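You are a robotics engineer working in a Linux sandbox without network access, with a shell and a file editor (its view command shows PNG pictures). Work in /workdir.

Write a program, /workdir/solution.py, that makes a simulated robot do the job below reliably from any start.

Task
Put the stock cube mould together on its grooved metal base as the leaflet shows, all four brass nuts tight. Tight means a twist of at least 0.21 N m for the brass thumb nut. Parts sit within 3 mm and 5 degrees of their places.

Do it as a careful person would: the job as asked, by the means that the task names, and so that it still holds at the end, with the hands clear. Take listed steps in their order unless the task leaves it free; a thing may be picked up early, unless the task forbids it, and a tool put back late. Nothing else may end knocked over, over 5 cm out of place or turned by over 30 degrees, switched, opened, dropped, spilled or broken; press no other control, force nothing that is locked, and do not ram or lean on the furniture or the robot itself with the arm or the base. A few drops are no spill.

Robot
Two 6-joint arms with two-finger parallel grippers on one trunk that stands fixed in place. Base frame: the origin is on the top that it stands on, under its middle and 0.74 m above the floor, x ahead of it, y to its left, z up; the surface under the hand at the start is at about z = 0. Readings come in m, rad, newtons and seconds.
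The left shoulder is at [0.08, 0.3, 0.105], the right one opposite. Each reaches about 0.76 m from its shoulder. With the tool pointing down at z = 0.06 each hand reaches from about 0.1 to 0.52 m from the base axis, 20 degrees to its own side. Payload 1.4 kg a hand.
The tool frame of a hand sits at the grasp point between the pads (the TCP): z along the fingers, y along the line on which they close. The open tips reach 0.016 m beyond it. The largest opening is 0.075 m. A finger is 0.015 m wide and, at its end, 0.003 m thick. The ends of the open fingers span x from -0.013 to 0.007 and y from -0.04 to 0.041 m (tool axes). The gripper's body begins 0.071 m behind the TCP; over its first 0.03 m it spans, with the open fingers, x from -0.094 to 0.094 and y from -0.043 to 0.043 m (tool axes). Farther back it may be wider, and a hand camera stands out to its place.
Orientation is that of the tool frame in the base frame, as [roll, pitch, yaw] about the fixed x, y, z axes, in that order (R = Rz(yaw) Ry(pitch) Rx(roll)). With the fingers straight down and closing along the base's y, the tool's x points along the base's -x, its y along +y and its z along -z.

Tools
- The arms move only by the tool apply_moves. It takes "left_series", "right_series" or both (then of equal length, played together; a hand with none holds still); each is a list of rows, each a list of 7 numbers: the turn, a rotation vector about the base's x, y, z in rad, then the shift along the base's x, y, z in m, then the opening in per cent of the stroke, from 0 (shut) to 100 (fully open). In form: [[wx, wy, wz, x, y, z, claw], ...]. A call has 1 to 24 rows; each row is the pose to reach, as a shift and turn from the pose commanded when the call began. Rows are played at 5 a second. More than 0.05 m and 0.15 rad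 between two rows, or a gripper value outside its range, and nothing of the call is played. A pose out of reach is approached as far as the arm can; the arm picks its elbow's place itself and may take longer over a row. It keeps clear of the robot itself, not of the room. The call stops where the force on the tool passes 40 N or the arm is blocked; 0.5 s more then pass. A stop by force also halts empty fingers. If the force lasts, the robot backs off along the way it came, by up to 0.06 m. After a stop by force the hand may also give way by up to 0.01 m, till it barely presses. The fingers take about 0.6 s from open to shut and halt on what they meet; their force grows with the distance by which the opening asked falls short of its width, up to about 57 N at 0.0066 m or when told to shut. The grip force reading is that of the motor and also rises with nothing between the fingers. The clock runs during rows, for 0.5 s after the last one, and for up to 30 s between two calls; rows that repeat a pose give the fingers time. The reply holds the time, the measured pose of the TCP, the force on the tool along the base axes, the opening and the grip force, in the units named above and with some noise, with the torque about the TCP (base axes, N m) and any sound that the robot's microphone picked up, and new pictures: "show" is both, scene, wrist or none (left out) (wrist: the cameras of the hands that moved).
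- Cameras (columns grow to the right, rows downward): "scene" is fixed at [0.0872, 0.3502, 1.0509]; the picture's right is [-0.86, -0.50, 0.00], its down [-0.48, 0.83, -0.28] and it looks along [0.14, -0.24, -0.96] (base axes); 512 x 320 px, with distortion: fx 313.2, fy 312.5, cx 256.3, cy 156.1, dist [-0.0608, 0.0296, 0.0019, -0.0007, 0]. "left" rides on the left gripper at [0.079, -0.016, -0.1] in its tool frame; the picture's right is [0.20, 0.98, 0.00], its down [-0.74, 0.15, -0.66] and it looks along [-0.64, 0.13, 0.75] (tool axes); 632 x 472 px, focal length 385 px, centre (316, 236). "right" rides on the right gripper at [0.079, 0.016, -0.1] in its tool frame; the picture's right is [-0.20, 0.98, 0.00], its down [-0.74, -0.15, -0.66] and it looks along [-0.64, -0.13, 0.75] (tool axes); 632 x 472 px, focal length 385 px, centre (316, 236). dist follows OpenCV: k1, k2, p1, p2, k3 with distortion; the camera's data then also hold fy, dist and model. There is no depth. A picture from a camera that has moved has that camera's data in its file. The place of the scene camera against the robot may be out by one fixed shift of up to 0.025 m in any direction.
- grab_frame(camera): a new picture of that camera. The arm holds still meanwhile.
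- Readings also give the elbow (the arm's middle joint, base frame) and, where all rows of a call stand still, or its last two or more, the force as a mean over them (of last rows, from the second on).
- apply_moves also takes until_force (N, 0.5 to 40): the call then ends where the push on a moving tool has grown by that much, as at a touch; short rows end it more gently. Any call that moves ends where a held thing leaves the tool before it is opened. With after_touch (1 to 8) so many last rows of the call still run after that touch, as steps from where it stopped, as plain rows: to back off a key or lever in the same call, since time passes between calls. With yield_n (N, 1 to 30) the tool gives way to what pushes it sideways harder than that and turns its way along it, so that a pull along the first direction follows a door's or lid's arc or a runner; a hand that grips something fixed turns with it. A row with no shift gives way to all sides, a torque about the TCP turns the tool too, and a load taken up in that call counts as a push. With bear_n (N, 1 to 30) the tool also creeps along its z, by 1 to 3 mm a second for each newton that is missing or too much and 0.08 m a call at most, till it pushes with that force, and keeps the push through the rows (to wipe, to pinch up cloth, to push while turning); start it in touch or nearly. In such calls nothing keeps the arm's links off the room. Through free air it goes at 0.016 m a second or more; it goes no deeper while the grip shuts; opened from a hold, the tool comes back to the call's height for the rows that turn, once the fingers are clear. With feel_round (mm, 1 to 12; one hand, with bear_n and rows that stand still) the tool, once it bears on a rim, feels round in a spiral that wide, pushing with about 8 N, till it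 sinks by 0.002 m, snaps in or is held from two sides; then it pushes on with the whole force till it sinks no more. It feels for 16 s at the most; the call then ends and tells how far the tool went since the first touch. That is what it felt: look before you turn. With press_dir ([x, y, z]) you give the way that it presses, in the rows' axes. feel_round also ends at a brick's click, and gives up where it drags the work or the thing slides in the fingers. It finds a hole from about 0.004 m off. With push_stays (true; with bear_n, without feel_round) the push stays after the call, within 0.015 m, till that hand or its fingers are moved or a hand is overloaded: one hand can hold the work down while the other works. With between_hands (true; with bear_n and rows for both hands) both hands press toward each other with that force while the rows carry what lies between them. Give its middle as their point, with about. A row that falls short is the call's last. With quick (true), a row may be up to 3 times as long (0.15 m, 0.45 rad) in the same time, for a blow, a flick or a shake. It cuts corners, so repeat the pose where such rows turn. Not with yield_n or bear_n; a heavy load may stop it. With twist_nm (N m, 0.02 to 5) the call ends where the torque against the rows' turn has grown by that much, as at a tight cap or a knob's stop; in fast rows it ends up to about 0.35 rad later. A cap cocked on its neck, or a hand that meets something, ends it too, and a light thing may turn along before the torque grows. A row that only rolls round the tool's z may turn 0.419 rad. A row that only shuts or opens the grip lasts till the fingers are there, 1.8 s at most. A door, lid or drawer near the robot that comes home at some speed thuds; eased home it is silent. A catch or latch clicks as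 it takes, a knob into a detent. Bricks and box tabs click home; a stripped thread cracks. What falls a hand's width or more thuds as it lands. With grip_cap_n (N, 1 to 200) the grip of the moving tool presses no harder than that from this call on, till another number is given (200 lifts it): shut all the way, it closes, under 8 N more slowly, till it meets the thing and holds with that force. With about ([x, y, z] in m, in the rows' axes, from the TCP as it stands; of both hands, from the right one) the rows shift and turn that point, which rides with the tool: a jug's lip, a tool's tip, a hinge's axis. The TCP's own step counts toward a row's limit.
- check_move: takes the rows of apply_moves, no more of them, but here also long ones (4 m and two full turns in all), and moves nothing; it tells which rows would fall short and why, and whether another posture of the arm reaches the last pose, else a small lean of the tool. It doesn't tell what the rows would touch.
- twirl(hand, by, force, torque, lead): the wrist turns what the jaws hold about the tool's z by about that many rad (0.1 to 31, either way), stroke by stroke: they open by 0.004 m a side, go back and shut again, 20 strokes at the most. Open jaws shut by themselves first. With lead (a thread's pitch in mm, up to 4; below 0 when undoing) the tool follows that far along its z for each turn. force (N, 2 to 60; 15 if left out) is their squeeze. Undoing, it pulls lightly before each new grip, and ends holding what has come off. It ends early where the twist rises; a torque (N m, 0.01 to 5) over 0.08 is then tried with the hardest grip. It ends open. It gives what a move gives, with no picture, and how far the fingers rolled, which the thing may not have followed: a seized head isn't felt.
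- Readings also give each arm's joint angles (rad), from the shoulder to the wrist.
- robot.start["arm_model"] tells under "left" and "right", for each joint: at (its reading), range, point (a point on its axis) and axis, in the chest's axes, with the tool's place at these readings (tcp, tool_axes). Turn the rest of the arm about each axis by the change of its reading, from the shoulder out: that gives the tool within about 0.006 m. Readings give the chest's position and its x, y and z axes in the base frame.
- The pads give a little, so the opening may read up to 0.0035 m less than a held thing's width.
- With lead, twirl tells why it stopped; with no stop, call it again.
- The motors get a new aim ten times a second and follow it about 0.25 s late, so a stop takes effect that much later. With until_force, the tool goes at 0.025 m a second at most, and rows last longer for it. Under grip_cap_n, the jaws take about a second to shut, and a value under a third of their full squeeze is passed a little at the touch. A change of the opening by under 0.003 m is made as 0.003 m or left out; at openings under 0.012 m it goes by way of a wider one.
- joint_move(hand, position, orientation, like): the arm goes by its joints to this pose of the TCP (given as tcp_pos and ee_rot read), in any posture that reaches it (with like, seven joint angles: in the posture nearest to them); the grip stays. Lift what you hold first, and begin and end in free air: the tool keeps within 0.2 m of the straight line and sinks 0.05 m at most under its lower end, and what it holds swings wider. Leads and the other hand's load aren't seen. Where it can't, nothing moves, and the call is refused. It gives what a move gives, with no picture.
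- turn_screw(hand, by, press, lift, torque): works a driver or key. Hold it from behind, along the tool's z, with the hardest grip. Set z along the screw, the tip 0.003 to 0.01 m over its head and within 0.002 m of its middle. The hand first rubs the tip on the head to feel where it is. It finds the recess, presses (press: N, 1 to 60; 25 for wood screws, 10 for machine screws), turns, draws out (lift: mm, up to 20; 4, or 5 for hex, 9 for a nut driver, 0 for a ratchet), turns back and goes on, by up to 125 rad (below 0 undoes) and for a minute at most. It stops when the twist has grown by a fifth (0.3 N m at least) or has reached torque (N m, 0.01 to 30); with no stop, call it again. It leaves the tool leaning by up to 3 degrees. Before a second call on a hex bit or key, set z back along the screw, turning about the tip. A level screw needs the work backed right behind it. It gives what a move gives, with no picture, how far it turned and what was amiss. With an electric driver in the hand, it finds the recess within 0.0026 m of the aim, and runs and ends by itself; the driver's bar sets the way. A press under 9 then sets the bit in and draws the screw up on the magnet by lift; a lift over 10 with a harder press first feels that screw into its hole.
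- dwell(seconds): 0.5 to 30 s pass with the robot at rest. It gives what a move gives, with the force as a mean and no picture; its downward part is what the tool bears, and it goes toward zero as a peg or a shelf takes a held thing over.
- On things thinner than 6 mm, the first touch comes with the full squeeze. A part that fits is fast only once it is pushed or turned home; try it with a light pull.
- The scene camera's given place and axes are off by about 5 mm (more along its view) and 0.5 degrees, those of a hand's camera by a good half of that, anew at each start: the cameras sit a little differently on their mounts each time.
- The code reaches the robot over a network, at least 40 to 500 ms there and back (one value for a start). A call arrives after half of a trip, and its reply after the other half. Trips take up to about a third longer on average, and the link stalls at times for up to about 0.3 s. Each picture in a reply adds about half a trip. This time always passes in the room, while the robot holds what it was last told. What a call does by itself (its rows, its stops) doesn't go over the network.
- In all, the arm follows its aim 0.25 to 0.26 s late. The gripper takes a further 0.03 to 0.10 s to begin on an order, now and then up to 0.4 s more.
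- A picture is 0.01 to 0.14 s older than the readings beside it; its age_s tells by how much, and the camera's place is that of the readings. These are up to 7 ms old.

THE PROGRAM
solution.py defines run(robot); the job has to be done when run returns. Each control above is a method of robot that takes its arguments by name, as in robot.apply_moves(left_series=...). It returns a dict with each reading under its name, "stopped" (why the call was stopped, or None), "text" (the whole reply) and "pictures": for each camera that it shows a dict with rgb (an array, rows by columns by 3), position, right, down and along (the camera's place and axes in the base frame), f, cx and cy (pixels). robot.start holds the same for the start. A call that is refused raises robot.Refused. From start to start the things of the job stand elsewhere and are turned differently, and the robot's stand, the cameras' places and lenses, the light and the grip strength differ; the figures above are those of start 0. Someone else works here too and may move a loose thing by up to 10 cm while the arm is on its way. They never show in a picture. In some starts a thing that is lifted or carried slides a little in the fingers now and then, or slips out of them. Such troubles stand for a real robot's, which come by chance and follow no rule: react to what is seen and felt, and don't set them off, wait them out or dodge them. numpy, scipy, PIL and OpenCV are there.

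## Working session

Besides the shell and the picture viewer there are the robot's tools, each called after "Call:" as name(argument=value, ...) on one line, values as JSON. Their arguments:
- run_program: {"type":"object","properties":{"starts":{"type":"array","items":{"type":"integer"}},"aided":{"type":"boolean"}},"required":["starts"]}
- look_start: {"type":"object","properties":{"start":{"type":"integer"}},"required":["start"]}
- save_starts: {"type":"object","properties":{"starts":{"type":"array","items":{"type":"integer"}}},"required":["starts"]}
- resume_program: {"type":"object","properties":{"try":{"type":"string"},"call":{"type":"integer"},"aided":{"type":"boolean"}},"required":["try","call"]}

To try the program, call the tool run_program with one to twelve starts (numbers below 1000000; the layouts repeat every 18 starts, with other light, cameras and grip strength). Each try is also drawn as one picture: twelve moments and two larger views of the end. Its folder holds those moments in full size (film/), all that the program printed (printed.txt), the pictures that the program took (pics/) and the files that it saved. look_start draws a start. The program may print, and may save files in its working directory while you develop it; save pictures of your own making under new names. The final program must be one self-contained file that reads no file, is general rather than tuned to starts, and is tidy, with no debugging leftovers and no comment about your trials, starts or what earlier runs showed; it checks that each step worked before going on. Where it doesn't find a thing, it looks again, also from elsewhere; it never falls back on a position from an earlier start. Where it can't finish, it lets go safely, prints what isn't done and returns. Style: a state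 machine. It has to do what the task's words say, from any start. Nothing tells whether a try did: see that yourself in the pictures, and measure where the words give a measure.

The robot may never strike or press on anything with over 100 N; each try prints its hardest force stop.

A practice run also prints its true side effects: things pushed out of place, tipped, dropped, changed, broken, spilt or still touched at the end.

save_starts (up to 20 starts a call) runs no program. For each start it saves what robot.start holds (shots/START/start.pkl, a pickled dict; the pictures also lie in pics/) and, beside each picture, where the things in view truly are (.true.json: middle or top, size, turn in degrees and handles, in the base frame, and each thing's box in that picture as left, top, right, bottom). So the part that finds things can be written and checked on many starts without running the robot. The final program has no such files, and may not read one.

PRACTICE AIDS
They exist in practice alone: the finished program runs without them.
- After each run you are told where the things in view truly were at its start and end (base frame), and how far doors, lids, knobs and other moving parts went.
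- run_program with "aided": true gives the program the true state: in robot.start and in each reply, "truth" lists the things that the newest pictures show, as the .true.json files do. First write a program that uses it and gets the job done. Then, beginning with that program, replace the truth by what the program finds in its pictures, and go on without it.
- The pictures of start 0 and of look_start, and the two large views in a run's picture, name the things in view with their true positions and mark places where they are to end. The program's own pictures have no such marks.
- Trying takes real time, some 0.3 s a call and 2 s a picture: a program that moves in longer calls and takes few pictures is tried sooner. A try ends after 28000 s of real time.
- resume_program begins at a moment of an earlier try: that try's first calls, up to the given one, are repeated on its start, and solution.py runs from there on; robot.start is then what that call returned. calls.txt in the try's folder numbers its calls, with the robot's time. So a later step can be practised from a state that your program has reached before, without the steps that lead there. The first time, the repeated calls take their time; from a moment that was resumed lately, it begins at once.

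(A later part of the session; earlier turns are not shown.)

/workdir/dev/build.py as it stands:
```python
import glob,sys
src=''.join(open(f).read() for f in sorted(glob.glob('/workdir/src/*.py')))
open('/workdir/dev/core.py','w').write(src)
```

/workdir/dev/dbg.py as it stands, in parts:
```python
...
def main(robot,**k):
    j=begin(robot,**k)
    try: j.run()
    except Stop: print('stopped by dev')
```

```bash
                there = self.places(part, stop)
                first = self.join(part, picks[part], there, stop)
                for second in filter(None, [first and self.join(part, there, options, seat) for seat, options in places]):
                    if best is None or first.cost + second.cost + 1 < best.cost:
                        best = first._replace(cost=first.cost + second.cost + 1)
                if best and count >= 10:
                    break
        return best

    def strokes(self, nut):
        """The hand, its grip and the run of yaws (clockwise) that turn a nut on its stud farthest at a time."""
        hold, options = HOLDS["nut"][0], []
        for hand, tilt in itertools.product(self.hands, TILTS):
            grip, run = grip_at(hold, 0, tilt), []
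            for yaw in hand.heading_to(nut.pose()) + np.arange(2.4, -2.41, -0.1):
                fine = self.strain(hand, flat(*nut.pose()[:3, 3], yaw) @ grip, 0.003, hold.opening, nut) < 0.9
                run = run + [yaw] if fine else []
                if len(run) > 6:
                    options.append((min(0.1 * len(run), 3.3) - 2.5 * tilt - 0.01 * abs(len(run) - 33), hand, grip, np.array(run)))
        if not options:
            raise Setback("no hand can turn this nut")
        return max(options, key=lambda option: option[0])[1:]
E
sed -i 's/^import itertools/import collections\nimport itertools/' src/00_head.py
cat > src/70_bench.py <<'E'


# ----------------------------------------------------------------------------------------------
# The work at the bench: finding, carrying, fitting and screwing
# ----------------------------------------------------------------------------------------------

CARRY_HEIGHT = 0.108
PARKED = 1.35
SHAKEN = spread(0.003, 0.01)
SLIPPED = spread((0.004, 0.0005, 0.004), (0.01, 0.1, 0.02))
NUT_START = STUD_TOP - 0.005
TIGHT = 0.36


class Lost(Setback):
    """A part isn't where it was thought to be."""

    def __init__(self, part):
        super().__init__(f"the {part.kind} isn't where it was")
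        self.part = part


def play_in_seat(kind):
    if kind.endswith("slat"):
        return spread((0.0005, 0.0005, 0.0001), (0.015, 0.001, 0.003))
    if kind == "nut":
        return spread((0.0003, 0.0003, 0.001), 0.005)
    return spread((0.001, 0.001, 0.0004), (0.005, 0.005, 0.008))


class Bench:
    def __init__(self, robot):
        self.robot, self.belief = robot, Belief()
        self.hands = [Hand(robot, self.belief, side) for side in SIDES]
        self.room = Room(self.belief, self.hands)
        self.planner = Planner(self.belief, self.hands, self.room)
        self.things = {kind: [self.belief.part(kind) for _ in range(count)] for kind, (count, _) in LOOKS.items()}
        self.base = self.things["base"][0]
        for size in ("long", "cross"):
            rack = self.things[size + " rack"][0]
            for y in rack.shape.slots:
                self.lodge(self.belief.part(size + " slat"), rack, flat(0, y, RACK_FLOOR))
        self.hints, self.last_seen, self.working = [], {}, None

    @staticmethod
    def lodge(part, parent, local):
        part.seat = local
        part.put(parent, local, play_in_seat(part.kind))

    # Moving about

    def lifted(self, hand, T):
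        return raised(T, max(0.0, CARRY_HEIGHT - apply(T, hand.loaded_points())[:, 2].min()))

    def travel(self, hand, goal):
        """Goes up, over and down to a pose, after the other hand has made way."""
        if self.working not in (None, hand):
            self.park(self.working)
        self.working = hand
        up = [hand.posture(T) for T in hand.line(self.lifted(hand, hand.pose()))]
        over = self.lifted(hand, goal)
        down = [hand.posture(shifted(goal, (over - goal)[:3, 3] * share)) for share in (1, 0.5, 0)]
        first, last, points = up[-1], down[0], hand.loaded_points()
        drawn_in = hand.posture(hand.stance(0, 0.2))
        ways = []
        for stops in ([], [np.r_[last[0], first[1:]]], [np.r_[first[0], last[1:]]],
                      [np.r_[q[0], drawn_in[1:5], q[5]] for q in (first, last)]):
            stops = [first, *stops, last]
            way = [q for a, b in zip(stops, stops[1:]) for q in np.linspace(a, b, int(np.abs(b - a).max() / 0.15) + 2)[1:]]
            gap = min(self.room.clearance(apply(hand.pose_at(q), points), [hand.held]) for q in way)
            ways.append((gap - 0.002 * len(stops), way))
            if gap > 0.012:
                break
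        hand.follow(up + max(ways, key=lambda way: way[0])[1] + down[1:])

    def park(self, hand):
        self.travel(hand, hand.stance(PARKED))
        self.working = None

    # Seeing

    def in_view(self, hand):
        """The known parts near a hand, with those that sit in something set back to their seats."""
        parts = [part for part in self.belief.known() if apart(part.root().pose(), hand.pose()) < 0.36]
        for part in parts:
            if part.seat is not None:
                self.lodge(part, part.parent, part.seat)
        return parts

    def sight(self, hand, *need, doubts=(), alone=()):
        """Takes a picture in which the parts in need, with all that they are in or hold, have to be as believed."""
        picture, held = hand.look(), [hand.held] if hand.held else []
        if held and hand.opening < 0.002:
            raise Lost(hand.held)
        groups = [self.belief.family(part) for part in need] + [[part] for part in (*alone, *held)]
        parts = list(dict.fromkeys(self.in_view(hand) + sum(groups, [])))
        doubts = [{hand: SHAKEN, **{part: SLIPPED / 2 for part in held}}, *({part: 2 * SLIPPED} for part in held), *doubts]
        return self.belief.observe(picture, hand.camera, parts, groups, doubts)

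    def watch(self, hand, part):
        """Looks at a part that someone may have moved."""
        root = part.root()
        if not self.sight(hand, part, alone=[part] if part is not root else [], doubts=[{root: lying(0.012, 0.15)}]):
            raise Lost(part)

    def aim(self, hand, goal, look, rounds=2, **bounds):
        """Looks and corrects until the tool is at goal(), which changes with each look."""
        for _ in range(rounds):
            look()
            if not hand.settle(goal(), **bounds):
                return

    def missing(self):
        return [kind for kind, things in self.things.items() if any(part.local is None for part in things)]

    def forget(self, part):
        self.last_seen[part] = part.pose()
        part.parent = part.local = part.seat = None

    def taken(self, T):
        """Whether a known part lies at this place."""
        return any((np.abs(apply(inverse(part.pose()), T[:3, 3])[:2]) < np.array(part.shape.size[:2]) / 2 + 0.006).all()
                   for part in self.belief.known() if part.parent is None)

    def confirm(self, hand, picture, kind, place):
        """Takes a missing part to lie near a place if its edges show there."""
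        part = next(part for part in self.things[kind] if part.local is None)
        if part in self.last_seen and abs(wrap(yaw_of(place) - yaw_of(self.last_seen[part]))) > np.pi / 2:
            place = place @ flat(yaw=np.pi)
        others, before = self.in_view(hand), self.belief.save()
        part.put(None, place, lying(0.014, 0.12))
        family = self.belief.family(part)
        matches = self.belief.observe(picture, hand.camera, others + family, [family])
        found, doubt = part.local, self.belief.doubt(part, hand.camera)
        part.local = None
        if matches and matches[0].good(0.6, 40) and doubt[:2].max() < 0.004 and not self.taken(found):
            part.local = found
        else:
            self.belief.restore(before)

    def discover(self, hand):
        """Looks for the missing parts from where the hand is; gives the picture."""
        picture = hand.look()
        if known := self.in_view(hand):
            self.belief.observe(picture, hand.camera, known, [known], [{hand: SHAKEN}])
        for kind in self.missing():
            fresh = [(merit, kind, place) for merit, place, _ in sightings(picture, hand.camera.pose(), kind) if merit > 0.4]
            self.hints += fresh
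            tried = []
            for merit, _, place in sorted((hint for hint in self.hints if hint[1] == kind), key=lambda hint: -hint[0]):
                outline = apply(inverse(hand.camera.pose()) @ place, SHAPES[kind].outline())
                shown = picture.lookup(picture.free, picture.pixels(outline)).mean() > 0.65
                backed = any(apart(place, hint[2]) < 0.05 and hint[0] > 0.55 for hint in fresh)
                repeated = any(apart(place, T) < 0.02 and abs(wrap(yaw_of(place) - yaw_of(T), np.pi)) < 0.2 for T in tried)
                if kind in self.missing() and shown and backed and not repeated and not self.taken(place) and len(tried) < 4:
                    tried.append(place)
                    self.confirm(hand, picture, kind, place)
        return picture

    def glance(self, data):
        """Takes hints from a picture of the scene camera."""
        picture = Picture(data)
        for kind in self.missing():
            self.hints += [(merit, kind, place) for merit, place, _ in sightings(picture, picture.place, kind) if merit > 0.4]

    def sweep(self, radius=0.14, spin=0.0):
        """Swings each hand over the table, looking for parts and mapping what is in the way."""
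        views = []
        for hand in self.hands:
            for heading in np.linspace(-1.25 if radius < 0.16 else -0.8, PARKED if radius < 0.16 else 0.7, 7):
                self.travel(hand, hand.stance(heading, radius, spin * hand.outward))
                views.append((self.discover(hand), hand, hand.q))
        self.park(self.working)
        self.room.chart([(picture, hand.pose_at(q) @ hand.camera.local) for picture, hand, q in views])

    def vantages(self, T, back=0.03, height=0.135, hands=None):
        """Hands and poses from which a place can be seen well, the easiest first."""
        options = []
        for hand in hands or self.hands:
            for spin, tilt in itertools.product((0, -0.8, 0.8, -1.6, 1.6), (0, 0.2, 0.4)):
                yaw = hand.heading_to(T) + spin
                view = tool_down(flat(*T[:2, 3], height, yaw)[:3] @ (-back - 0.2 * tilt, 0, 0, 1), yaw, tilt)
                options.append((self.planner.strain(hand, view, 0, STROKE, None) + tilt + 0.3 * abs(spin), hand, view))
        return [option[1:] for option in sorted(options, key=lambda option: option[0]) if option[0] < BEARABLE]

    def visit_hints(self, kind, count):
        """Takes a closer look at the likeliest places of a missing kind of part."""
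        for _ in range(count):
            hints = [hint for hint in self.hints if hint[1] == kind and not self.taken(hint[2])]
            if kind not in self.missing() or not hints:
                return
            place = max(hints, key=lambda hint: hint[0])[2]
            for hand, view in self.vantages(place, 0.03 + SHAPES[kind].size[0] / 5)[:1]:
                hand.claw = 100.0
                self.travel(hand, view)
                self.discover(hand)
            self.hints = [hint for hint in self.hints if hint[1] != kind or apart(hint[2], place) > 0.03]

    # Taking and putting

    def pick(self, plan):
        hand, part, hold = plan.hand, plan.part, plan.hold
        above = part.shape.size[2] - hold.height + 0.009

        def goal(height=0.0):
            return raised(upright(part.pose()) @ flat(yaw=plan.spin) @ plan.grip, height)

        def look():
            self.watch(hand, part)

        hand.claw = 100 * hold.opening / STROKE
        planned = part.pose()
        self.travel(hand, goal(0.06))
        look()
        if apart(planned, part.pose()) > 0.03:
            raise Setback(f"the {part.kind} has been moved")
        hand.go(goal(above))
        self.aim(hand, lambda: goal(above), look, side=0.002, height=0.003, lean=0.03, yaw=0.03)
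        hand.go(goal())
        self.aim(hand, goal, look, side=0.0015, height=0.002, lean=0.025, yaw=0.025)
        hand.open_to(0, 2)
        if abs(hand.opening - hold.width) > 0.003:
            hand.open_to(hold.opening, 2)
            raise Setback(f"the fingers didn't close on the {part.kind} as they should")
        part.seat, hand.held = None, part
        part.put(hand, inverse(hand.pose()) @ upright(part.pose()) @ flat(yaw=plan.spin),
                 spread((0.0008, 0.0015, 0.0008), (0.025, 0.015, 0.025)))
        hand.go(raised(hand.pose(), 0.04), 0.012)
        if not self.sight(hand):
            raise Setback(f"the {part.kind} doesn't show in the fingers")

    def carried_to(self, hand, target):
        """The target, turned so that the hand reaches it best with its part as it now holds it."""
        part = hand.held
        cost, spin = self.planner.best_spin(hand, part, where(target), inverse(part.local), 0.005, hand.opening + 0.008)
        if not np.isfinite(cost):
            raise Setback(f"the {part.kind} can't be put there with this grip")
        return target._replace(local=target.local @ flat(yaw=spin))

    def place(self, hand, target):
        """Brings the held part into its target."""
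        part = hand.held

        def goal(z, x=0.0, y=0.0, yaw=0.0, pitch=0.0):
            return where(target) @ flat(x, y, z, yaw) @ pose(turn(-EY * pitch), (0, 0, 0)) @ inverse(part.local)

        def look():
            if not self.sight(hand, *[target.parent] * bool(target.parent)):
                raise Setback(f"the {part.kind} and its place don't show as they should")

        hover = HOVER[part.kind] if target.seat else 0.016
        slotted = part.kind == "long slat" or part.kind == "cross slat" and not target.seat
        start = (hover, 0.003, 0, 0, 0.004 / (part.shape.size[0] / 2)) if slotted else (hover,)
        self.travel(hand, goal(hover + 0.03))
        look()
        hand.go(goal(*start))
        if target.parent is None:
            hand.go(goal(-0.002), 0.005, touch=True)
            return
        self.aim(hand, lambda: goal(*start), look, 3, side=0.001)
        if slotted:
            self.slot_in(hand, goal, where(target), start[4])
        else:
            depth = hover - 0.012 if part.kind in ("cross slat", "bar") else 0.0
            hand.go(goal(depth), 0.004, touch=True)
            self.wriggle(hand, goal, depth)

    def slot_in(self, hand, goal, seat, pitch):
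        """Feels a slat's near end into its slot, draws it up against the slot's end, and lets the rest down."""
        path = [(0.012, 0.003, 0, 0, pitch)] + [(0.008, 0.003, 0, yaw, pitch) for yaw in (0, 0.012, 0.025, 0, -0.012, -0.025, -0.012, 0)]
        pushes = [(0, 0, 0)] * 2 + [(0, 0, -1)] * 7
        path += [(0.006, 0, 0, 0, pitch), (0.005, 0, 0, 0, 0.8 * pitch), (0.004, 0, 0, 0, 0.4 * pitch)]
        pushes += [(-1.5, 0, -1), (-2.5, 0, -1), (-2.5, 0, -1)]
        for k, yaw in enumerate((0, 0.012, 0, -0.012, 0, 0.015, 0, -0.015, 0, 0)):
            path.append((max(0.0, 0.003 - 0.001 * k), 0, 0, yaw, 0))
            pushes.append((-2.0 * (k < 5), 0, -2))
        hand.trace([goal(*row) for row in path], pushes=np.array(pushes) @ seat[:3, :3].T, touch=True)

    def wriggle(self, hand, goal, depth, sway=2.0):
        """Presses the held part down lightly while it sways round its place."""
        angles = np.arange(20) * np.pi / 4
        size = np.interp(angles, (0, 2 * np.pi, 4 * np.pi, angles[-1]), (0.4, 1, 1, 0))
        heights = np.interp(angles, (0, 2 * np.pi, 3 * np.pi), (depth, depth / 2, 0))
        poses = [goal(z, 0.0015 * s * np.cos(a), 0.0015 * s * np.sin(a), 0.012 * s * np.sin(1.5 * a)) for a, s, z in zip(angles, size, heights)]
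        pushes = [goal(0)[:3, :3] @ hand.held.local[:3, :3] @ (sway * s * np.cos(a), sway * s * np.sin(a), -2.0) for a, s in zip(angles, size)]
        hand.trace(poses, pushes=pushes, touch=True)

    def release(self, hand, target, opening):
        part = hand.held
        hand.follow([hand.q], touch=True)
        hand.open_to(opening, 2)
        hand.held = None
        part.put(target.parent, target.local, spread((0.0015, 0.0015, 0.002), (0.03, 0.02, 0.015)) if target.parent else lying(0.004, 0.04))
        hand.go(raised(hand.pose(), 0.035), 0.012)

    def inspect(self, hand, part, target):
        """Whether a part that was let go sits in its target."""
        if part.kind == "lid":
            for hand, view in self.vantages(part.pose(), 0.13, hands=[hand])[:1]:
                self.travel(hand, view)
        astray = spread((0.003, 0.003, 0.007), (0.08, 0.05, 0.03)) if target.parent else lying(0.01, 0.1)
        if not self.sight(hand, part, alone=[part], doubts=[{part: astray}]):
            raise Lost(part)
        if target.parent is None:
            return True
        off = apply(inverse(target.local) @ part.local, part.shape.outline()) - part.shape.outline()
        off = off[part.shape.outline()[:, 2] == 0]
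        if np.abs(off[:, :2]).max() > 0.0035 or off[:, 2].max() > 0.0035:
            return False
        self.lodge(part, target.parent, target.local)
        return True

    # Screwing

    def screw(self, nut):
        """Turns a nut down, stroke by stroke, until it holds against a firm twist."""
        hand, grip, yaws = self.planner.strokes(nut)
        opening = HOLDS["nut"][0].opening

        def goal(yaw=yaws[0], height=0.0):
            return raised(flat(*nut.pose()[:3, 3], yaw) @ grip, height)

        def look():
            if not self.sight(hand, nut, alone=[nut]):
                raise Setback("the nut doesn't show on its stud")
            nut.seat = flat(*nut.seat[:2, 3], np.clip(nut.local[2, 3], BAR_TOP, NUT_START))

        middle = yaws[len(yaws) // 2]
        hand.claw = 100 * opening / STROKE
        self.travel(hand, goal(middle, 0.025))
        look()
        hand.go(goal(middle))
        hand.trace([goal(yaw) for yaw in yaws[len(yaws) // 2::-2]] + [goal()], speed=2)
        for _ in range(int(75 / np.ptp(yaws))):
            self.aim(hand, goal, look, side=0.0025, height=0.002, lean=0.03, yaw=0.1)
            hand.open_to(0, 5, grip_cap_n=25)
            hand.trace([goal(yaw) for yaw in yaws[2::2]], speed=2, touch=True)
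            twist = hand.torque[2]
            hand.follow([hand.q], touch=True)
            hand.open_to(opening, 2, grip_cap_n=200)
            if twist > TIGHT:
                return twist
            hand.trace([goal(yaw) for yaw in yaws[::2][-2::-1]], speed=2)
        raise Setback("the nut doesn't get tight")
E
cat > src/80_job.py <<'E'


# ----------------------------------------------------------------------------------------------
# The job
# ----------------------------------------------------------------------------------------------

STUDS = [(x, y) for x in (-STUD_X, STUD_X) for y in (-STUD_Y, STUD_Y)]
# The leaflet's steps, each with its seats on the base.
LEAFLET = {"long slat": [flat(0, (k - 1.5) * PITCH, GROOVE_FLOOR) for k in range(4)],
           "cross slat": [flat((k - 2.5) * PITCH, 0, BASE_TOP, np.pi / 2) for k in range(6)],
           "lid": [flat(0, 0, GRID_TOP - LID_SKIRT)],
           "bar": [flat(x, 0, BAR_FLOOR, np.pi / 2) for x in (-STUD_X, STUD_X)],
           "nut": [flat(x, y, NUT_START) for x, y in STUDS]}
PATIENCE = 8


class Job:
    """The state machine. Each state is a method that gives the name of the next one."""

    def __init__(self, robot):
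        self.robot, self.bench = robot, Bench(robot)
        self.state, self.plan, self.target, self.wanted = "survey", None, None, None
        self.setbacks, self.searches, self.tight = 0, 0, []

    def run(self):
        while self.state:
            try:
                self.state = getattr(self, self.state)()
            except (Setback, self.robot.Refused) as trouble:
                print(f"{self.state}: {trouble}")
                self.trouble, self.setbacks = trouble, self.setbacks + 1
                self.state = None if self.state == "give_up" else "give_up" if self.setbacks > PATIENCE else "recover"

    def seated(self, kind):
        return [part for part in self.bench.belief.parts if part.kind == kind and part.parent is self.bench.base and part.seat is not None]

    def open_seats(self, kind):
        return [Target(self.bench.base, seat, True) for seat in LEAFLET[kind]
                if all(apart(seat, part.seat) > 0.01 for part in self.seated(kind))]

    def survey(self):
        for hand in self.bench.hands:
            hand.calibrate(self.robot.start["pictures"][hand.side])
        self.bench.glance(self.robot.start["pictures"]["scene"])
        self.bench.sweep()
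        return "choose"

    def choose(self):
        bench = self.bench
        kind = next((kind for kind in LEAFLET if self.open_seats(kind)), None)
        if kind is None:
            return "screw"
        parts = [part for part in bench.belief.known(kind) if part not in self.seated(kind)]
        if bench.base.local is None or not parts:
            self.wanted = "base" if parts else kind.replace("slat", "rack")
            return "search"
        seats = self.open_seats(kind)
        if astray := [part for part in parts if part.parent is bench.base]:
            parts, seats = astray[:1], [min(seats, key=lambda seat: apart(seat.local, astray[0].local))]
        self.plan = bench.planner.plan(parts, seats[:1] if kind.endswith("slat") else seats)
        if self.plan is None:
            raise Setback(f"no way was found to bring a {kind} to its place")
        return "pick"

    def search(self):
        bench = self.bench
        if bench.working:
            bench.park(bench.working)
        bench.glance(self.robot.grab_frame(camera="scene")["pictures"]["scene"])
        bench.visit_hints(self.wanted, 3)
        if self.wanted in bench.missing():
            self.searches += 1
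            bench.sweep(*((0.22, 0.0), (0.2, -1.4), (0.14, 0.0), (0.2, 1.4))[(self.searches - 1) % 4])
            bench.visit_hints(self.wanted, 3)
        if self.wanted in bench.missing():
            raise Setback(f"a {self.wanted} is still missing")
        return "choose"

    def pick(self):
        self.bench.pick(self.plan)
        return "place"

    def place(self):
        hand = self.plan.hand
        self.target = self.bench.carried_to(hand, self.plan.target)
        self.bench.place(hand, self.target)
        self.bench.release(hand, self.target, self.plan.hold.opening)
        return "inspect"

    def inspect(self):
        if not self.bench.inspect(self.plan.hand, self.plan.part, self.target):
            raise Setback(f"the {self.plan.part.kind} isn't home")
        if self.target.seat:
            self.setbacks = 0
        return "choose"

    def screw(self):
        nut = next((nut for nut in self.seated("nut") if nut not in self.tight), None)
        if nut is None:
            return "finish"
        self.bench.screw(nut)
        self.tight.append(nut)
        self.setbacks = 0
        return "screw"

    def recover(self):
        hand = self.bench.working
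        if hand and hand.held and hand.opening > 0.002:
            return "place"
        if isinstance(self.trouble, Lost):
            self.bench.forget(self.trouble.part.root())
        return "choose"

    def finish(self):
        self.bench.park(self.bench.working)
        print("The mould is together and its four nuts are tight.")

    def give_up(self):
        print("Not done")


def run(robot):
    Job(robot).run()
E
cat > dev/dbg.py <<'E'
"""Development wrapper round Job: logging, overlays, checkpoints."""
from dv import *
import core, os, pickle, time, sys, traceback
from rec import Rec
np.set_printoptions(precision=1,suppress=True,linewidth=220)
mm=lambda v:np.asarray(v)*1000
class G: job=None; f=None; off=0; ov=True; stop=None; t0=time.time()
def log(*a):
    print(f'[{G.job.robot._n-1+G.off}]',*a,file=G.f); G.f.flush()
def name(p): return f'{p.kind}#{p.belief.parts.index(p)}' if p in p.belief.parts else 'fingers'
def truth(part,reply):
    ts=[u for u in reply.get('truth') or [] if part.kind.split()[0] in u['name'] and part.kind.split()[-1] in u['name']]
    if not ts or part.root().local is None: return ''
    c=apply(part.pose(),EZ*part.shape.size[2]/2); t=min(ts,key=lambda u:np.linalg.norm(np.array(u['centre'])-c))
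    if np.linalg.norm(np.array(t['centre'])-c)>0.04: return ''
    b=[u for u in reply['truth'] if u['name']=='mould base']
    if b: G.base=flat(*b[0]['centre'][:2],0,np.radians(b[0]['yaw']))
    r=mm(apply(inverse(G.base),t['centre'])) if hasattr(G,'base') else ''
    return f"TRUTH {t['centre']} inbase {r} yaw {t['yaw']} tilt {t['tilt']} {t['foot_top_z']}"
_learn=Belief.learn
def learn(s,picture,camera,parts):
    m=_learn(s,picture,camera,parts); G.ms.append(m); return m
Belief.learn=learn
_obs=Belief.observe
def observe(s,picture,camera,parts,need,doubts=()):
    G.ms=[]; t=time.time(); r=_obs(s,picture,camera,parts,need,doubts); h=camera.parent
    txt=' | '.join(' '.join('%s%d:%.2f'%(g[0].kind[0] if g[0].kind else 'f',*(lambda x:(x.points,x.edges))(Match.of([m[p] for p in g]))) for g in need) for m in G.ms)
    log('   obs',h.side[0],'OK' if r else 'FAIL',txt,f'{time.time()-t:.1f}s','F',h.force,'op',round(h.opening*1000,1))
    if G.ov:
        n=G.job.robot._n-1+G.off; cv2.imwrite(f'ov/{n:04d}.jpg',overlay(s,picture,camera,parts,scale=1.5)[:580])
    j=G.job
    if h.held and j.target is not None and j.state=='place':
        log('      rel',mm(twist_of(inverse(where(j.target))@h.held.pose())),truth(h.held,h.reply))
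    return r
Belief.observe=observe
def wrapm(cls,n,after):
    f=getattr(cls,n)
    def g(s,*a,**k):
        t=time.time(); r=f(s,*a,**k); after(s,r,time.time()-t,*a,**k); return r
    setattr(cls,n,g)
wrapm(Bench,'travel',lambda s,r,t,h,goal:log('  travel',h.side,mm(h.miss(goal))))
wrapm(Hand,'go',lambda s,r,t,goal,*a,**k:log('  go',mm(s.miss(goal)),'F',s.force))
wrapm(Hand,'settle',lambda s,r,t,goal,*a,**k:r and log('  settle',r,mm(s.miss(goal))))
wrapm(Hand,'open_to',lambda s,r,t,w,*a,**k:log('  open',w,'->',s.opening,s.grip_force,'F',s.force,'T',mm(s.torque)))
def traced(s,r,t,poses,**k):
    if 'pushes' in k or 'speed' in k: log('  trace',mm(s.miss(poses[-1])),'F',s.force,'T',mm(s.torque),truth(s.held,s.reply) if s.held else '')
wrapm(Hand,'trace',traced)
wrapm(Planner,'plan',lambda s,r,t,*a:log('PLAN',r and (round(r.cost,2),r.hand.side,name(r.part),'tilt',round(np.pi-tilt_of(r.grip),2),mm(r.grip[:3,3]),'seat' if r.target.seat else 'RELAY',mm(r.target.local[:3,3])),f'{t:.1f}s'))
wrapm(Planner,'strokes',lambda s,r,t,*a:log('STROKES',r[0].side,'tilt',round(np.pi-tilt_of(r[1]),2),'span',round(np.ptp(r[2]),2),f'{t:.1f}s'))
wrapm(Bench,'inspect',lambda s,r,t,h,p,tg:log('INSPECT',name(p),r,mm(twist_of(inverse(tg.local)@G.last_local.get(p,p.local))),truth(p,h.reply)))
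wrapm(Bench,'confirm',lambda s,r,t,h,pic,kind,place:log('  confirm',kind,mm(place[:2,3]),[mm(p.local[:2,3]) for p in s.things[kind] if p.local is not None]))
G.last_local={}
_sight=Bench.sight
def sight(s,hand,*a,**k):
    r=_sight(s,hand,*a,**k)
    for p in k.get('alone',()):
        G.last_local[p]=p.local
        if G.job.state=='screw': log('      nut',mm(p.local[:3,3]),truth(p,hand.reply))
    return r
Bench.sight=sight
def checkpoint(j):
    r=j.robot; holders=[j,j.bench,*j.bench.hands]; keep=[h.reply for h in j.bench.hands]; tr=getattr(j,'trouble',None); j.trouble=None
    for o in holders: o.robot=None
    for h in j.bench.hands: h.reply=None
    pickle.dump(j,open(f'ck/{r._n-1+G.off:04d}.pkl','wb'))
    for o in holders: o.robot=r
    for h,k in zip(j.bench.hands,keep): h.reply=k
    j.trouble=tr
class Stop(Exception): pass
def stated(n):
    f=getattr(Job,n)
    def g(s):
        log('STATE',n,f'{time.time()-G.t0:.0f}s')
        if n!='recover': checkpoint(s)
        if G.stop and G.stop(s): raise Stop()
        try: return f(s)
        except (Setback,s.robot.Refused) as e: log('SETBACK',e); raise
    setattr(Job,n,g)
for n in [n for n,f in vars(Job).items() if callable(f) and f.__code__.co_argcount==1 and n not in('run',)]: stated(n)
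def begin(robot,resume=None,stop=None,ov=True):
    for d in ('ov','ck'): os.makedirs(d,exist_ok=True)
    G.f=open('dbg.txt','w'); G.stop=stop; G.ov=ov; r=Rec(robot)
    if resume:
        j=pickle.load(open(resume,'rb')); G.off=int(os.path.basename(resume)[:4])
        for o in [j,j.bench,*j.bench.hands]: o.robot=r
        for h in j.bench.hands: h.reply=robot.start
        for p in j.bench.belief.parts: p.shape=SHAPES[p.kind]
    else: j=Job(r)
    G.job=j; return j
def main(robot,**k):
    j=begin(robot,**k)
    try: j.run()
    except Stop: print('stopped by dev')
E
python3 dev/build.py; cat > solution.py <<'E'
import sys; sys.path.insert(0,'/workdir/dev')
import dbg
def run(robot): dbg.main(robot,stop=lambda j:j.state=='pick')
E
cd dev; python3 -c "import dbg"
```

```text
(no output)
```

Call:
run_program(starts=[0,7], aided=true)

```text
start 0: the program ran to its end; ended at 65 s after 30 calls; force stops 0; side effects: none; picture: runs/014_start0/film.png
truly, at the start (base frame, m): mould base middle [0.371, 0.114, 0.039], turned -95.0 degrees; long slat middle [0.19, 0.41, 0.025], turned -126.0 degrees; long slat middle [0.214, 0.392, 0.025], turned -126.0 degrees; long slat middle [0.238, 0.375, 0.025], turned -126.0 degrees; long slat middle [0.263, 0.357, 0.025], turned -126.0 degrees; cross slat middle [0.451, 0.484, 0.021], turned 2.0 degrees; cross slat middle [0.452, 0.452, 0.021], turned 2.0 degrees; cross slat middle [0.454, 0.421, 0.021], turned 2.0 degrees; cross slat middle [0.455, 0.389, 0.021], turned 2.0 degrees; cross slat middle [0.456, 0.357, 0.021], turned 2.0 degrees; cross slat middle [0.457, 0.325, 0.021], turned 2.0 degrees; mould lid middle [0.409, -0.16, 0.018], turned -89.0 degrees; clamp bar middle [0.272, -0.346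, 0.006], turned -10.0 degrees; clamp bar middle [0.157, -0.202, 0.006], turned -84.0 degrees; brass thumb nut middle [0.508, 0.071, 0.008], turned -82.0 degrees; brass thumb nut middle [0.281, -0.148, 0.008], turned -86.0 degrees
truly, at the end (base frame, m): mould base middle [0.371, 0.114, 0.039], turned -95.0 degrees; long slat middle [0.19, 0.41, 0.025], turned -126.0 degrees; long slat middle [0.214, 0.392, 0.025], turned -126.0 degrees; long slat middle [0.238, 0.375, 0.025], turned -126.0 degrees; long slat middle [0.263, 0.357, 0.025], turned -126.0 degrees; cross slat middle [0.451, 0.484, 0.021], turned 2.0 degrees; cross slat middle [0.452, 0.452, 0.021], turned 2.0 degrees; cross slat middle [0.454, 0.421, 0.021], turned 2.0 degrees; cross slat middle [0.455, 0.389, 0.021], turned 2.0 degrees; cross slat middle [0.456, 0.357, 0.021], turned 2.0 degrees; cross slat middle [0.457, 0.325, 0.021], turned 2.0 degrees; mould lid middle [0.409, -0.16, 0.018], turned -89.0 degrees; clamp bar middle [0.272, -0.346, 0.006], turned -10.0 degrees; clamp bar middle [0.157, -0.202, 0.006], turned -84.0 degrees; brass thumb nut middle [0.508, 0.071, 0.008], turned -82.0 degrees; brass thumb nut middle [0.281, -0.148, 0.008], turned -86.0 degrees
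stopped by dev

start 7: the program ran to its end; ended at 77 s after 30 calls; force stops 0; side effects: none; picture: runs/014_start7/film.png
truly, at the start (base frame, m): mould base middle [0.39, -0.193, 0.039], turned -97.0 degrees; long slat middle [0.16, 0.068, 0.025], turned -97.0 degrees; long slat middle [0.19, 0.065, 0.025], turned -97.0 degrees; long slat middle [0.22, 0.061, 0.025], turned -97.0 degrees; long slat middle [0.25, 0.058, 0.025], turned -97.0 degrees; cross slat middle [0.465, 0.166, 0.021], turned 17.0 degrees; cross slat middle [0.474, 0.136, 0.021], turned 17.0 degrees; cross slat middle [0.483, 0.105, 0.021], turned 17.0 degrees; cross slat middle [0.493, 0.075, 0.021], turned 17.0 degrees; cross slat middle [0.502, 0.045, 0.021], turned 17.0 degrees; mould lid middle [0.402, -0.46, 0.018], turned -81.0 degrees; clamp bar middle [0.154, -0.241, 0.006], turned -86.0 degrees; clamp bar middle [0.285, -0.441, 0.006], turned -90.0 degrees; brass thumb nut middle [0.224, -0.207, 0.008], turned 120.0 degrees; brass thumb nut middle [0.163, -0.44, 0.008], turned -103.0 degrees; brass thumb nut middle [0.118, -0.527, 0.008], turned 44.0 degrees
truly, at the end (base frame, m): mould base middle [0.39, -0.193, 0.039], turned -97.0 degrees; long slat middle [0.16, 0.068, 0.025], turned -97.0 degrees; long slat middle [0.19, 0.065, 0.025], turned -97.0 degrees; long slat middle [0.25, 0.058, 0.025], turned -97.0 degrees; cross slat middle [0.465, 0.166, 0.021], turned 17.0 degrees; cross slat middle [0.474, 0.136, 0.021], turned 17.0 degrees; cross slat middle [0.483, 0.105, 0.021], turned 17.0 degrees; cross slat middle [0.493, 0.075, 0.021], turned 17.0 degrees; cross slat middle [0.502, 0.045, 0.021], turned 17.0 degrees; cross slat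 middle [0.511, 0.014, 0.021], turned 17.0 degrees; mould lid middle [0.402, -0.46, 0.018], turned -81.0 degrees; clamp bar middle [0.154, -0.241, 0.006], turned -86.0 degrees; clamp bar middle [0.285, -0.441, 0.006], turned -90.0 degrees; brass thumb nut middle [0.163, -0.44, 0.008], turned -103.0 degrees; brass thumb nut middle [0.118, -0.527, 0.008], turned 44.0 degrees; slat holder middle [0.205, 0.063, 0.008], turned -97.0 degrees
stopped by dev
```

```bash
cd /workdir; cut -c1-170 runs/014_start0/dbg.txt; grep -v "obs\|travel" runs/014_start7/dbg.txt | cut -c1-170
```

```text
[0] STATE survey 0s
[0]    obs l OK f87:0.86 0.2s F [-0.1  0.6 -0.1] op 75.0
[0]    obs r OK f87:0.93 0.1s F [-0.1  0.5  0.4] op 75.0
[1]   travel left [-0.9 -0.5  0.6  1.9 -1.   5.3]
[2]    obs l OK n85:0.82 0.1s F [ 1.3 -1.4  1.4] op 75.0
[2]   confirm nut [172.  68.] [array([170.3,  69.7])]
[2]    obs l OK n85:0.83 0.1s F [ 1.3 -1.4  1.4] op 75.0
[2]   confirm nut [232.  24.] [array([170.7,  69.5]), array([229.7,  24.4])]
[2]    obs l OK n28:0.85 0.1s F [ 1.3 -1.4  1.4] op 75.0
[2]   confirm nut [ 288. -140.] [array([170.7,  69.5]), array([229.7,  24.4])]
[2]    obs l FAIL n3:0.98 0.1s F [ 1.3 -1.4  1.4] op 75.0
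[2]   confirm nut [508.  60.] [array([170.7,  69.5]), array([229.7,  24.4])]
[3]   travel left [ 1.8 -0.2 -0.  -4.6 -0.  -6.7]
[4]    obs l OK n57:0.88 0.2s F [-0.7 -0.8 -1.6] op 75.0
[4]    obs l OK b351:0.81 0.1s F [-0.7 -0.8 -1.6] op 75.0
[4]   confirm base [372. 120.] [array([370.5, 122.4])]
[5]   travel left [-0.9  1.1 -0.4  3.7 -3.7  4.3]
[6]    obs l OK b558:0.80 0.3s F [-0.7 -0.6 -1. ] op 75.0
[6]    obs l OK l640:0.78 0.2s F [-0.7 -0.6 -1. ] op 75.0
[6]   confirm long rack [228. 384.] [array([223.5, 385.9])]
[6]    obs l FAIL n25:0.47 0.1s F [-0.7 -0.6 -1. ] op 75.0
[6]   confirm nut [508.  60.] [array([169.1,  70.7]), array([226.3,  24.2])]
[6]    obs l FAIL n75:0.46 0.1s F [-0.7 -0.6 -1. ] op 75.0
[6]   confirm nut [512.  84.] [array([169.1,  70.7]), array([226.3,  24.2])]
[7]   travel left [-1.4 -1.   0.1 -8.9 -0.4 -4.6]
[8]    obs l OK b1108:0.75 0.3s F [ 0.7 -0.9  0.6] op 75.0
[8]    obs l FAIL c786:0.42 0.2s F [ 0.7 -0.9  0.6] op 75.0
[8]   confirm cross rack [448. 384.] []
[8]    obs l OK c737:0.84 0.2s F [ 0.7 -0.9  0.6] op 75.0
[8]   confirm cross rack [456. 404.] [array([451.4, 407.2])]
[9]   travel left [ 0.2  0.6 -0.5 -0.  -7.  -2.4]
[10]    obs l OK b1464:0.81 0.4s F [ 0.5 -0.3 -0.4] op 75.0
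[11]   travel left [  1.3  -1.6  -1.6 -11.4   6.8  -7.7]
[12]    obs l OK c874:0.79 0.3s F [1.5 1.  1.1] op 75.0
[13]   travel left [ 0.6 -0.2  0.6 13.  -4.  -4.2]
[14]    obs l OK l329:0.85 0.3s F [ 0.7 -0.3 -0.3] op 75.0
[15]   travel left [ 0.1  1.9  1.4 -2.7 -0.8  1.3]
[16]   travel right [ -0.4   0.1  -0.7  -0.1  -1.7 -19.3]
[17]    obs r OK n170:0.82 0.2s F [1.9 0.3 1. ] op 75.0
[17]    obs r OK n85:0.78 0.1s F [1.9 0.3 1. ] op 75.0
[17]   confirm nut [ 288. -140.] [array([169.8,  70.1]), array([227.1,  23.5]), array([ 288.6, -141.9])]
[18]   travel right [ -0.2  -0.9   0.2 -31.   29.1  18.2]
[19]    obs r OK n133:0.78 0.3s F [0.5 1.5 1.2] op 75.0
[19]    obs r OK b161:0.91 0.1s F [0.5 1.5 1.2] op 75.0
[19]   confirm bar [ 168. -196.] [array([ 168.3, -198.6])]
[19]    obs r FAIL n27:0.49 0.0s F [0.5 1.5 1.2] op 75.0
[19]   confirm nut [484.  68.] [array([170.4,  71.1]), array([227.7,  24.5]), array([ 287.7, -141.4])]
[20]   travel right [ 1.   1.3  3.3 -5.  20.4 -9.3]
[21]    obs r OK b214:0.89 0.3s F [1.4 1.1 0.6] op 75.0
[21]    obs r OK l168:0.88 0.2s F [1.4 1.1 0.6] op 75.0
[21]   confirm lid [ 404. -172.] [array([ 417.5, -149.6])]
[21]    obs r OK b141:0.80 0.2s F [1.4 1.1 0.6] op 75.0
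[21]   confirm bar [ 264. -356.] [array([ 165.8, -198.8]), array([ 280.5, -339.5])]
[22]   travel right [ 3.3 -0.   0.7  3.  38.2 15.7]
[23]    obs r OK l348:0.78 0.3s F [-1.8  1.6 -1. ] op 75.0
[24]   travel right [ 0.1 -2.1 -1.3 17.1 51.6  1.3]
[25]    obs r OK l154:0.85 0.3s F [-1.3  1.2 -1.4] op 75.0
[26]   travel right [ 1.1 -2.1 -1.2 42.7 33.6 -4.1]
[27]    obs r OK b79:0.78 0.2s F [ 0.4  2.2 -1.6] op 75.0
[28]   travel right [-0.5  0.   0.6 57.7  9.2 -8.8]
[29]    obs r FAIL b0:0.00 0.0s F [ 0.2  1.7 -2.2] op 75.0
[30]   travel right [-0.6  0.4  0.7 60.9 14.2 -0.9]
[30] STATE choose 57s
[30] PLAN (np.float64(0.3), 'left', 'long slat#10', 'tilt', np.float64(0.0), array([ 0.,  0., 36.]), 'seat', array([  0., -45.,  12.])) 0.2s
[30] STATE pick 57s
[0] STATE survey 0s
[2]   confirm long rack [204.  80.] [array([218.6,  63.9])]
[2]   confirm bar [ 160. -232.] [array([ 160.2, -236.6])]
[2]   confirm nut [ 228. -204.] [array([ 228.6, -204.1])]
[6]   confirm cross rack [496. 112.] []
[6]   confirm cross rack [488. 144.] []
[6]   confirm cross rack [512.  76.] [array([503.7,  80.6])]
[21]   confirm base [ 392. -204.] [array([ 391.6, -206.4])]
[21]   confirm nut [ 236. -368.] [array([ 225.1, -214.9]), array([ 236.8, -366.5])]
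[23]   confirm bar [ 284. -436.] [array([ 155.7, -246.9])]
[23]   confirm nut [ 160. -448.] [array([ 225.6, -215. ]), array([ 237.5, -366.7]), array([ 158. , -445.6])]
[25]   confirm lid [ 404. -456.] [array([ 399.4, -473.3])]
[25]   confirm bar [ 284. -436.] [array([ 156.2, -246.5])]
[25]   confirm nut [ 112. -532.] [array([ 225.9, -214.6]), array([ 238.1, -366.5]), array([ 158.7, -445.7]), array([ 112.1, -531.3])]
[27]   confirm bar [ 284. -436.] [array([ 156.2, -246.2]), array([ 281.5, -449.5])]
[30] STATE choose 65s
[30] PLAN (np.float64(0.32), 'right', 'long slat#13', 'tilt', np.float64(0.1), array([-1.6,  0. , 35.9]), 'seat', array([  0., -45.,  12.])) 0.3s
[30] STATE pick 66s
```

```bash
cd /workdir; cat > dev/mk.sh <<'E'
#!/bin/bash
# usage: mk.sh 'stop expression' [checkpoint file] ; writes the dev solution.py
cd /workdir; python3 dev/build.py
R=None; [ -n "$2" ] && R="'/workdir/runs/$2'"
cat > solution.py <<F
import sys; sys.path.insert(0,'/workdir/dev')
import dbg
def run(robot): dbg.main(robot,resume=$R,stop=lambda j:$1)
F
E
chmod +x dev/mk.sh; sed -i "s/round(r.cost,2),r.hand.side/float(round(r.cost,2)),r.hand.side/; s/'tilt',round(np.pi-tilt_of(r.grip),2)/'tilt',float(round(np.pi-tilt_of(r.grip),2))/" dev/dbg.py; dev/mk.sh "j.state in ('recover','screw')" 014_start0/ck/0030.pkl
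```

```text
(no output)
```

Call:
resume_program(try="014_start0", call=30, aided=true)

```text
start 0: the program ran to its end; ended at 777 s after 431 calls; force stops 0; side effects: none; picture: runs/015_start0/film.png
truly, at the start (base frame, m): mould base middle [0.371, 0.114, 0.039], turned -95.0 degrees; long slat middle [0.19, 0.41, 0.025], turned -126.0 degrees; long slat middle [0.214, 0.392, 0.025], turned -126.0 degrees; long slat middle [0.238, 0.375, 0.025], turned -126.0 degrees; long slat middle [0.263, 0.357, 0.025], turned -126.0 degrees; cross slat middle [0.451, 0.484, 0.021], turned 2.0 degrees; cross slat middle [0.452, 0.452, 0.021], turned 2.0 degrees; cross slat middle [0.454, 0.421, 0.021], turned 2.0 degrees; cross slat middle [0.455, 0.389, 0.021], turned 2.0 degrees; cross slat middle [0.456, 0.357, 0.021], turned 2.0 degrees; cross slat middle [0.457, 0.325, 0.021], turned 2.0 degrees; mould lid middle [0.409, -0.16, 0.018], turned -89.0 degrees; clamp bar middle [0.272, -0.346, 0.006], turned -10.0 degrees; clamp bar middle [0.157, -0.202, 0.006], turned -84.0 degrees; brass thumb nut middle [0.508, 0.071, 0.008], turned -82.0 degrees; brass thumb nut middle [0.281, -0.148, 0.008], turned -86.0 degrees
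truly, at the end (base frame, m): mould base middle [0.371, 0.114, 0.039], turned -95.0 degrees; mould lid middle [0.369, 0.113, 0.059], turned -95.0 degrees; clamp bar middle [0.366, 0.055, 0.06], turned -5.0 degrees; clamp bar middle [0.375, 0.175, 0.06], turned -5.0 degrees; brass thumb nut middle [0.445, 0.048, 0.081], turned -86.0 degrees; brass thumb nut middle [0.455, 0.167, 0.081], turned -39.0 degrees; leaflet middle [0.639, 0.03, 0.133], turned -90.0 degrees; thumb knob middle [0.133, -0.59, 0.023], turned -90.0 degrees; handle post middle [0.193, -0.59, 0.056], turned -90.0 degrees; peg board middle [0.163, -0.59, 0.015], turned -90.0 degrees; sesame oil cruet middle [0.123, -0.672, 0.044], turned -90.0 degrees; pepper shaker middle [0.196, -0.672, 0.038], turned -90.0 degrees; salt shaker middle [0.123, -0.745, 0.038], turned -90.0 degrees; rice vinegar cruet middle [0.196, -0.745, 0.044], turned -90.0 degrees; slat holder middle [0.454, 0.405, 0.008], turned 2.0 degrees; cruet stand middle [0.318, -0.71, 0.063], turned -90.0 degrees
stopped by dev
```

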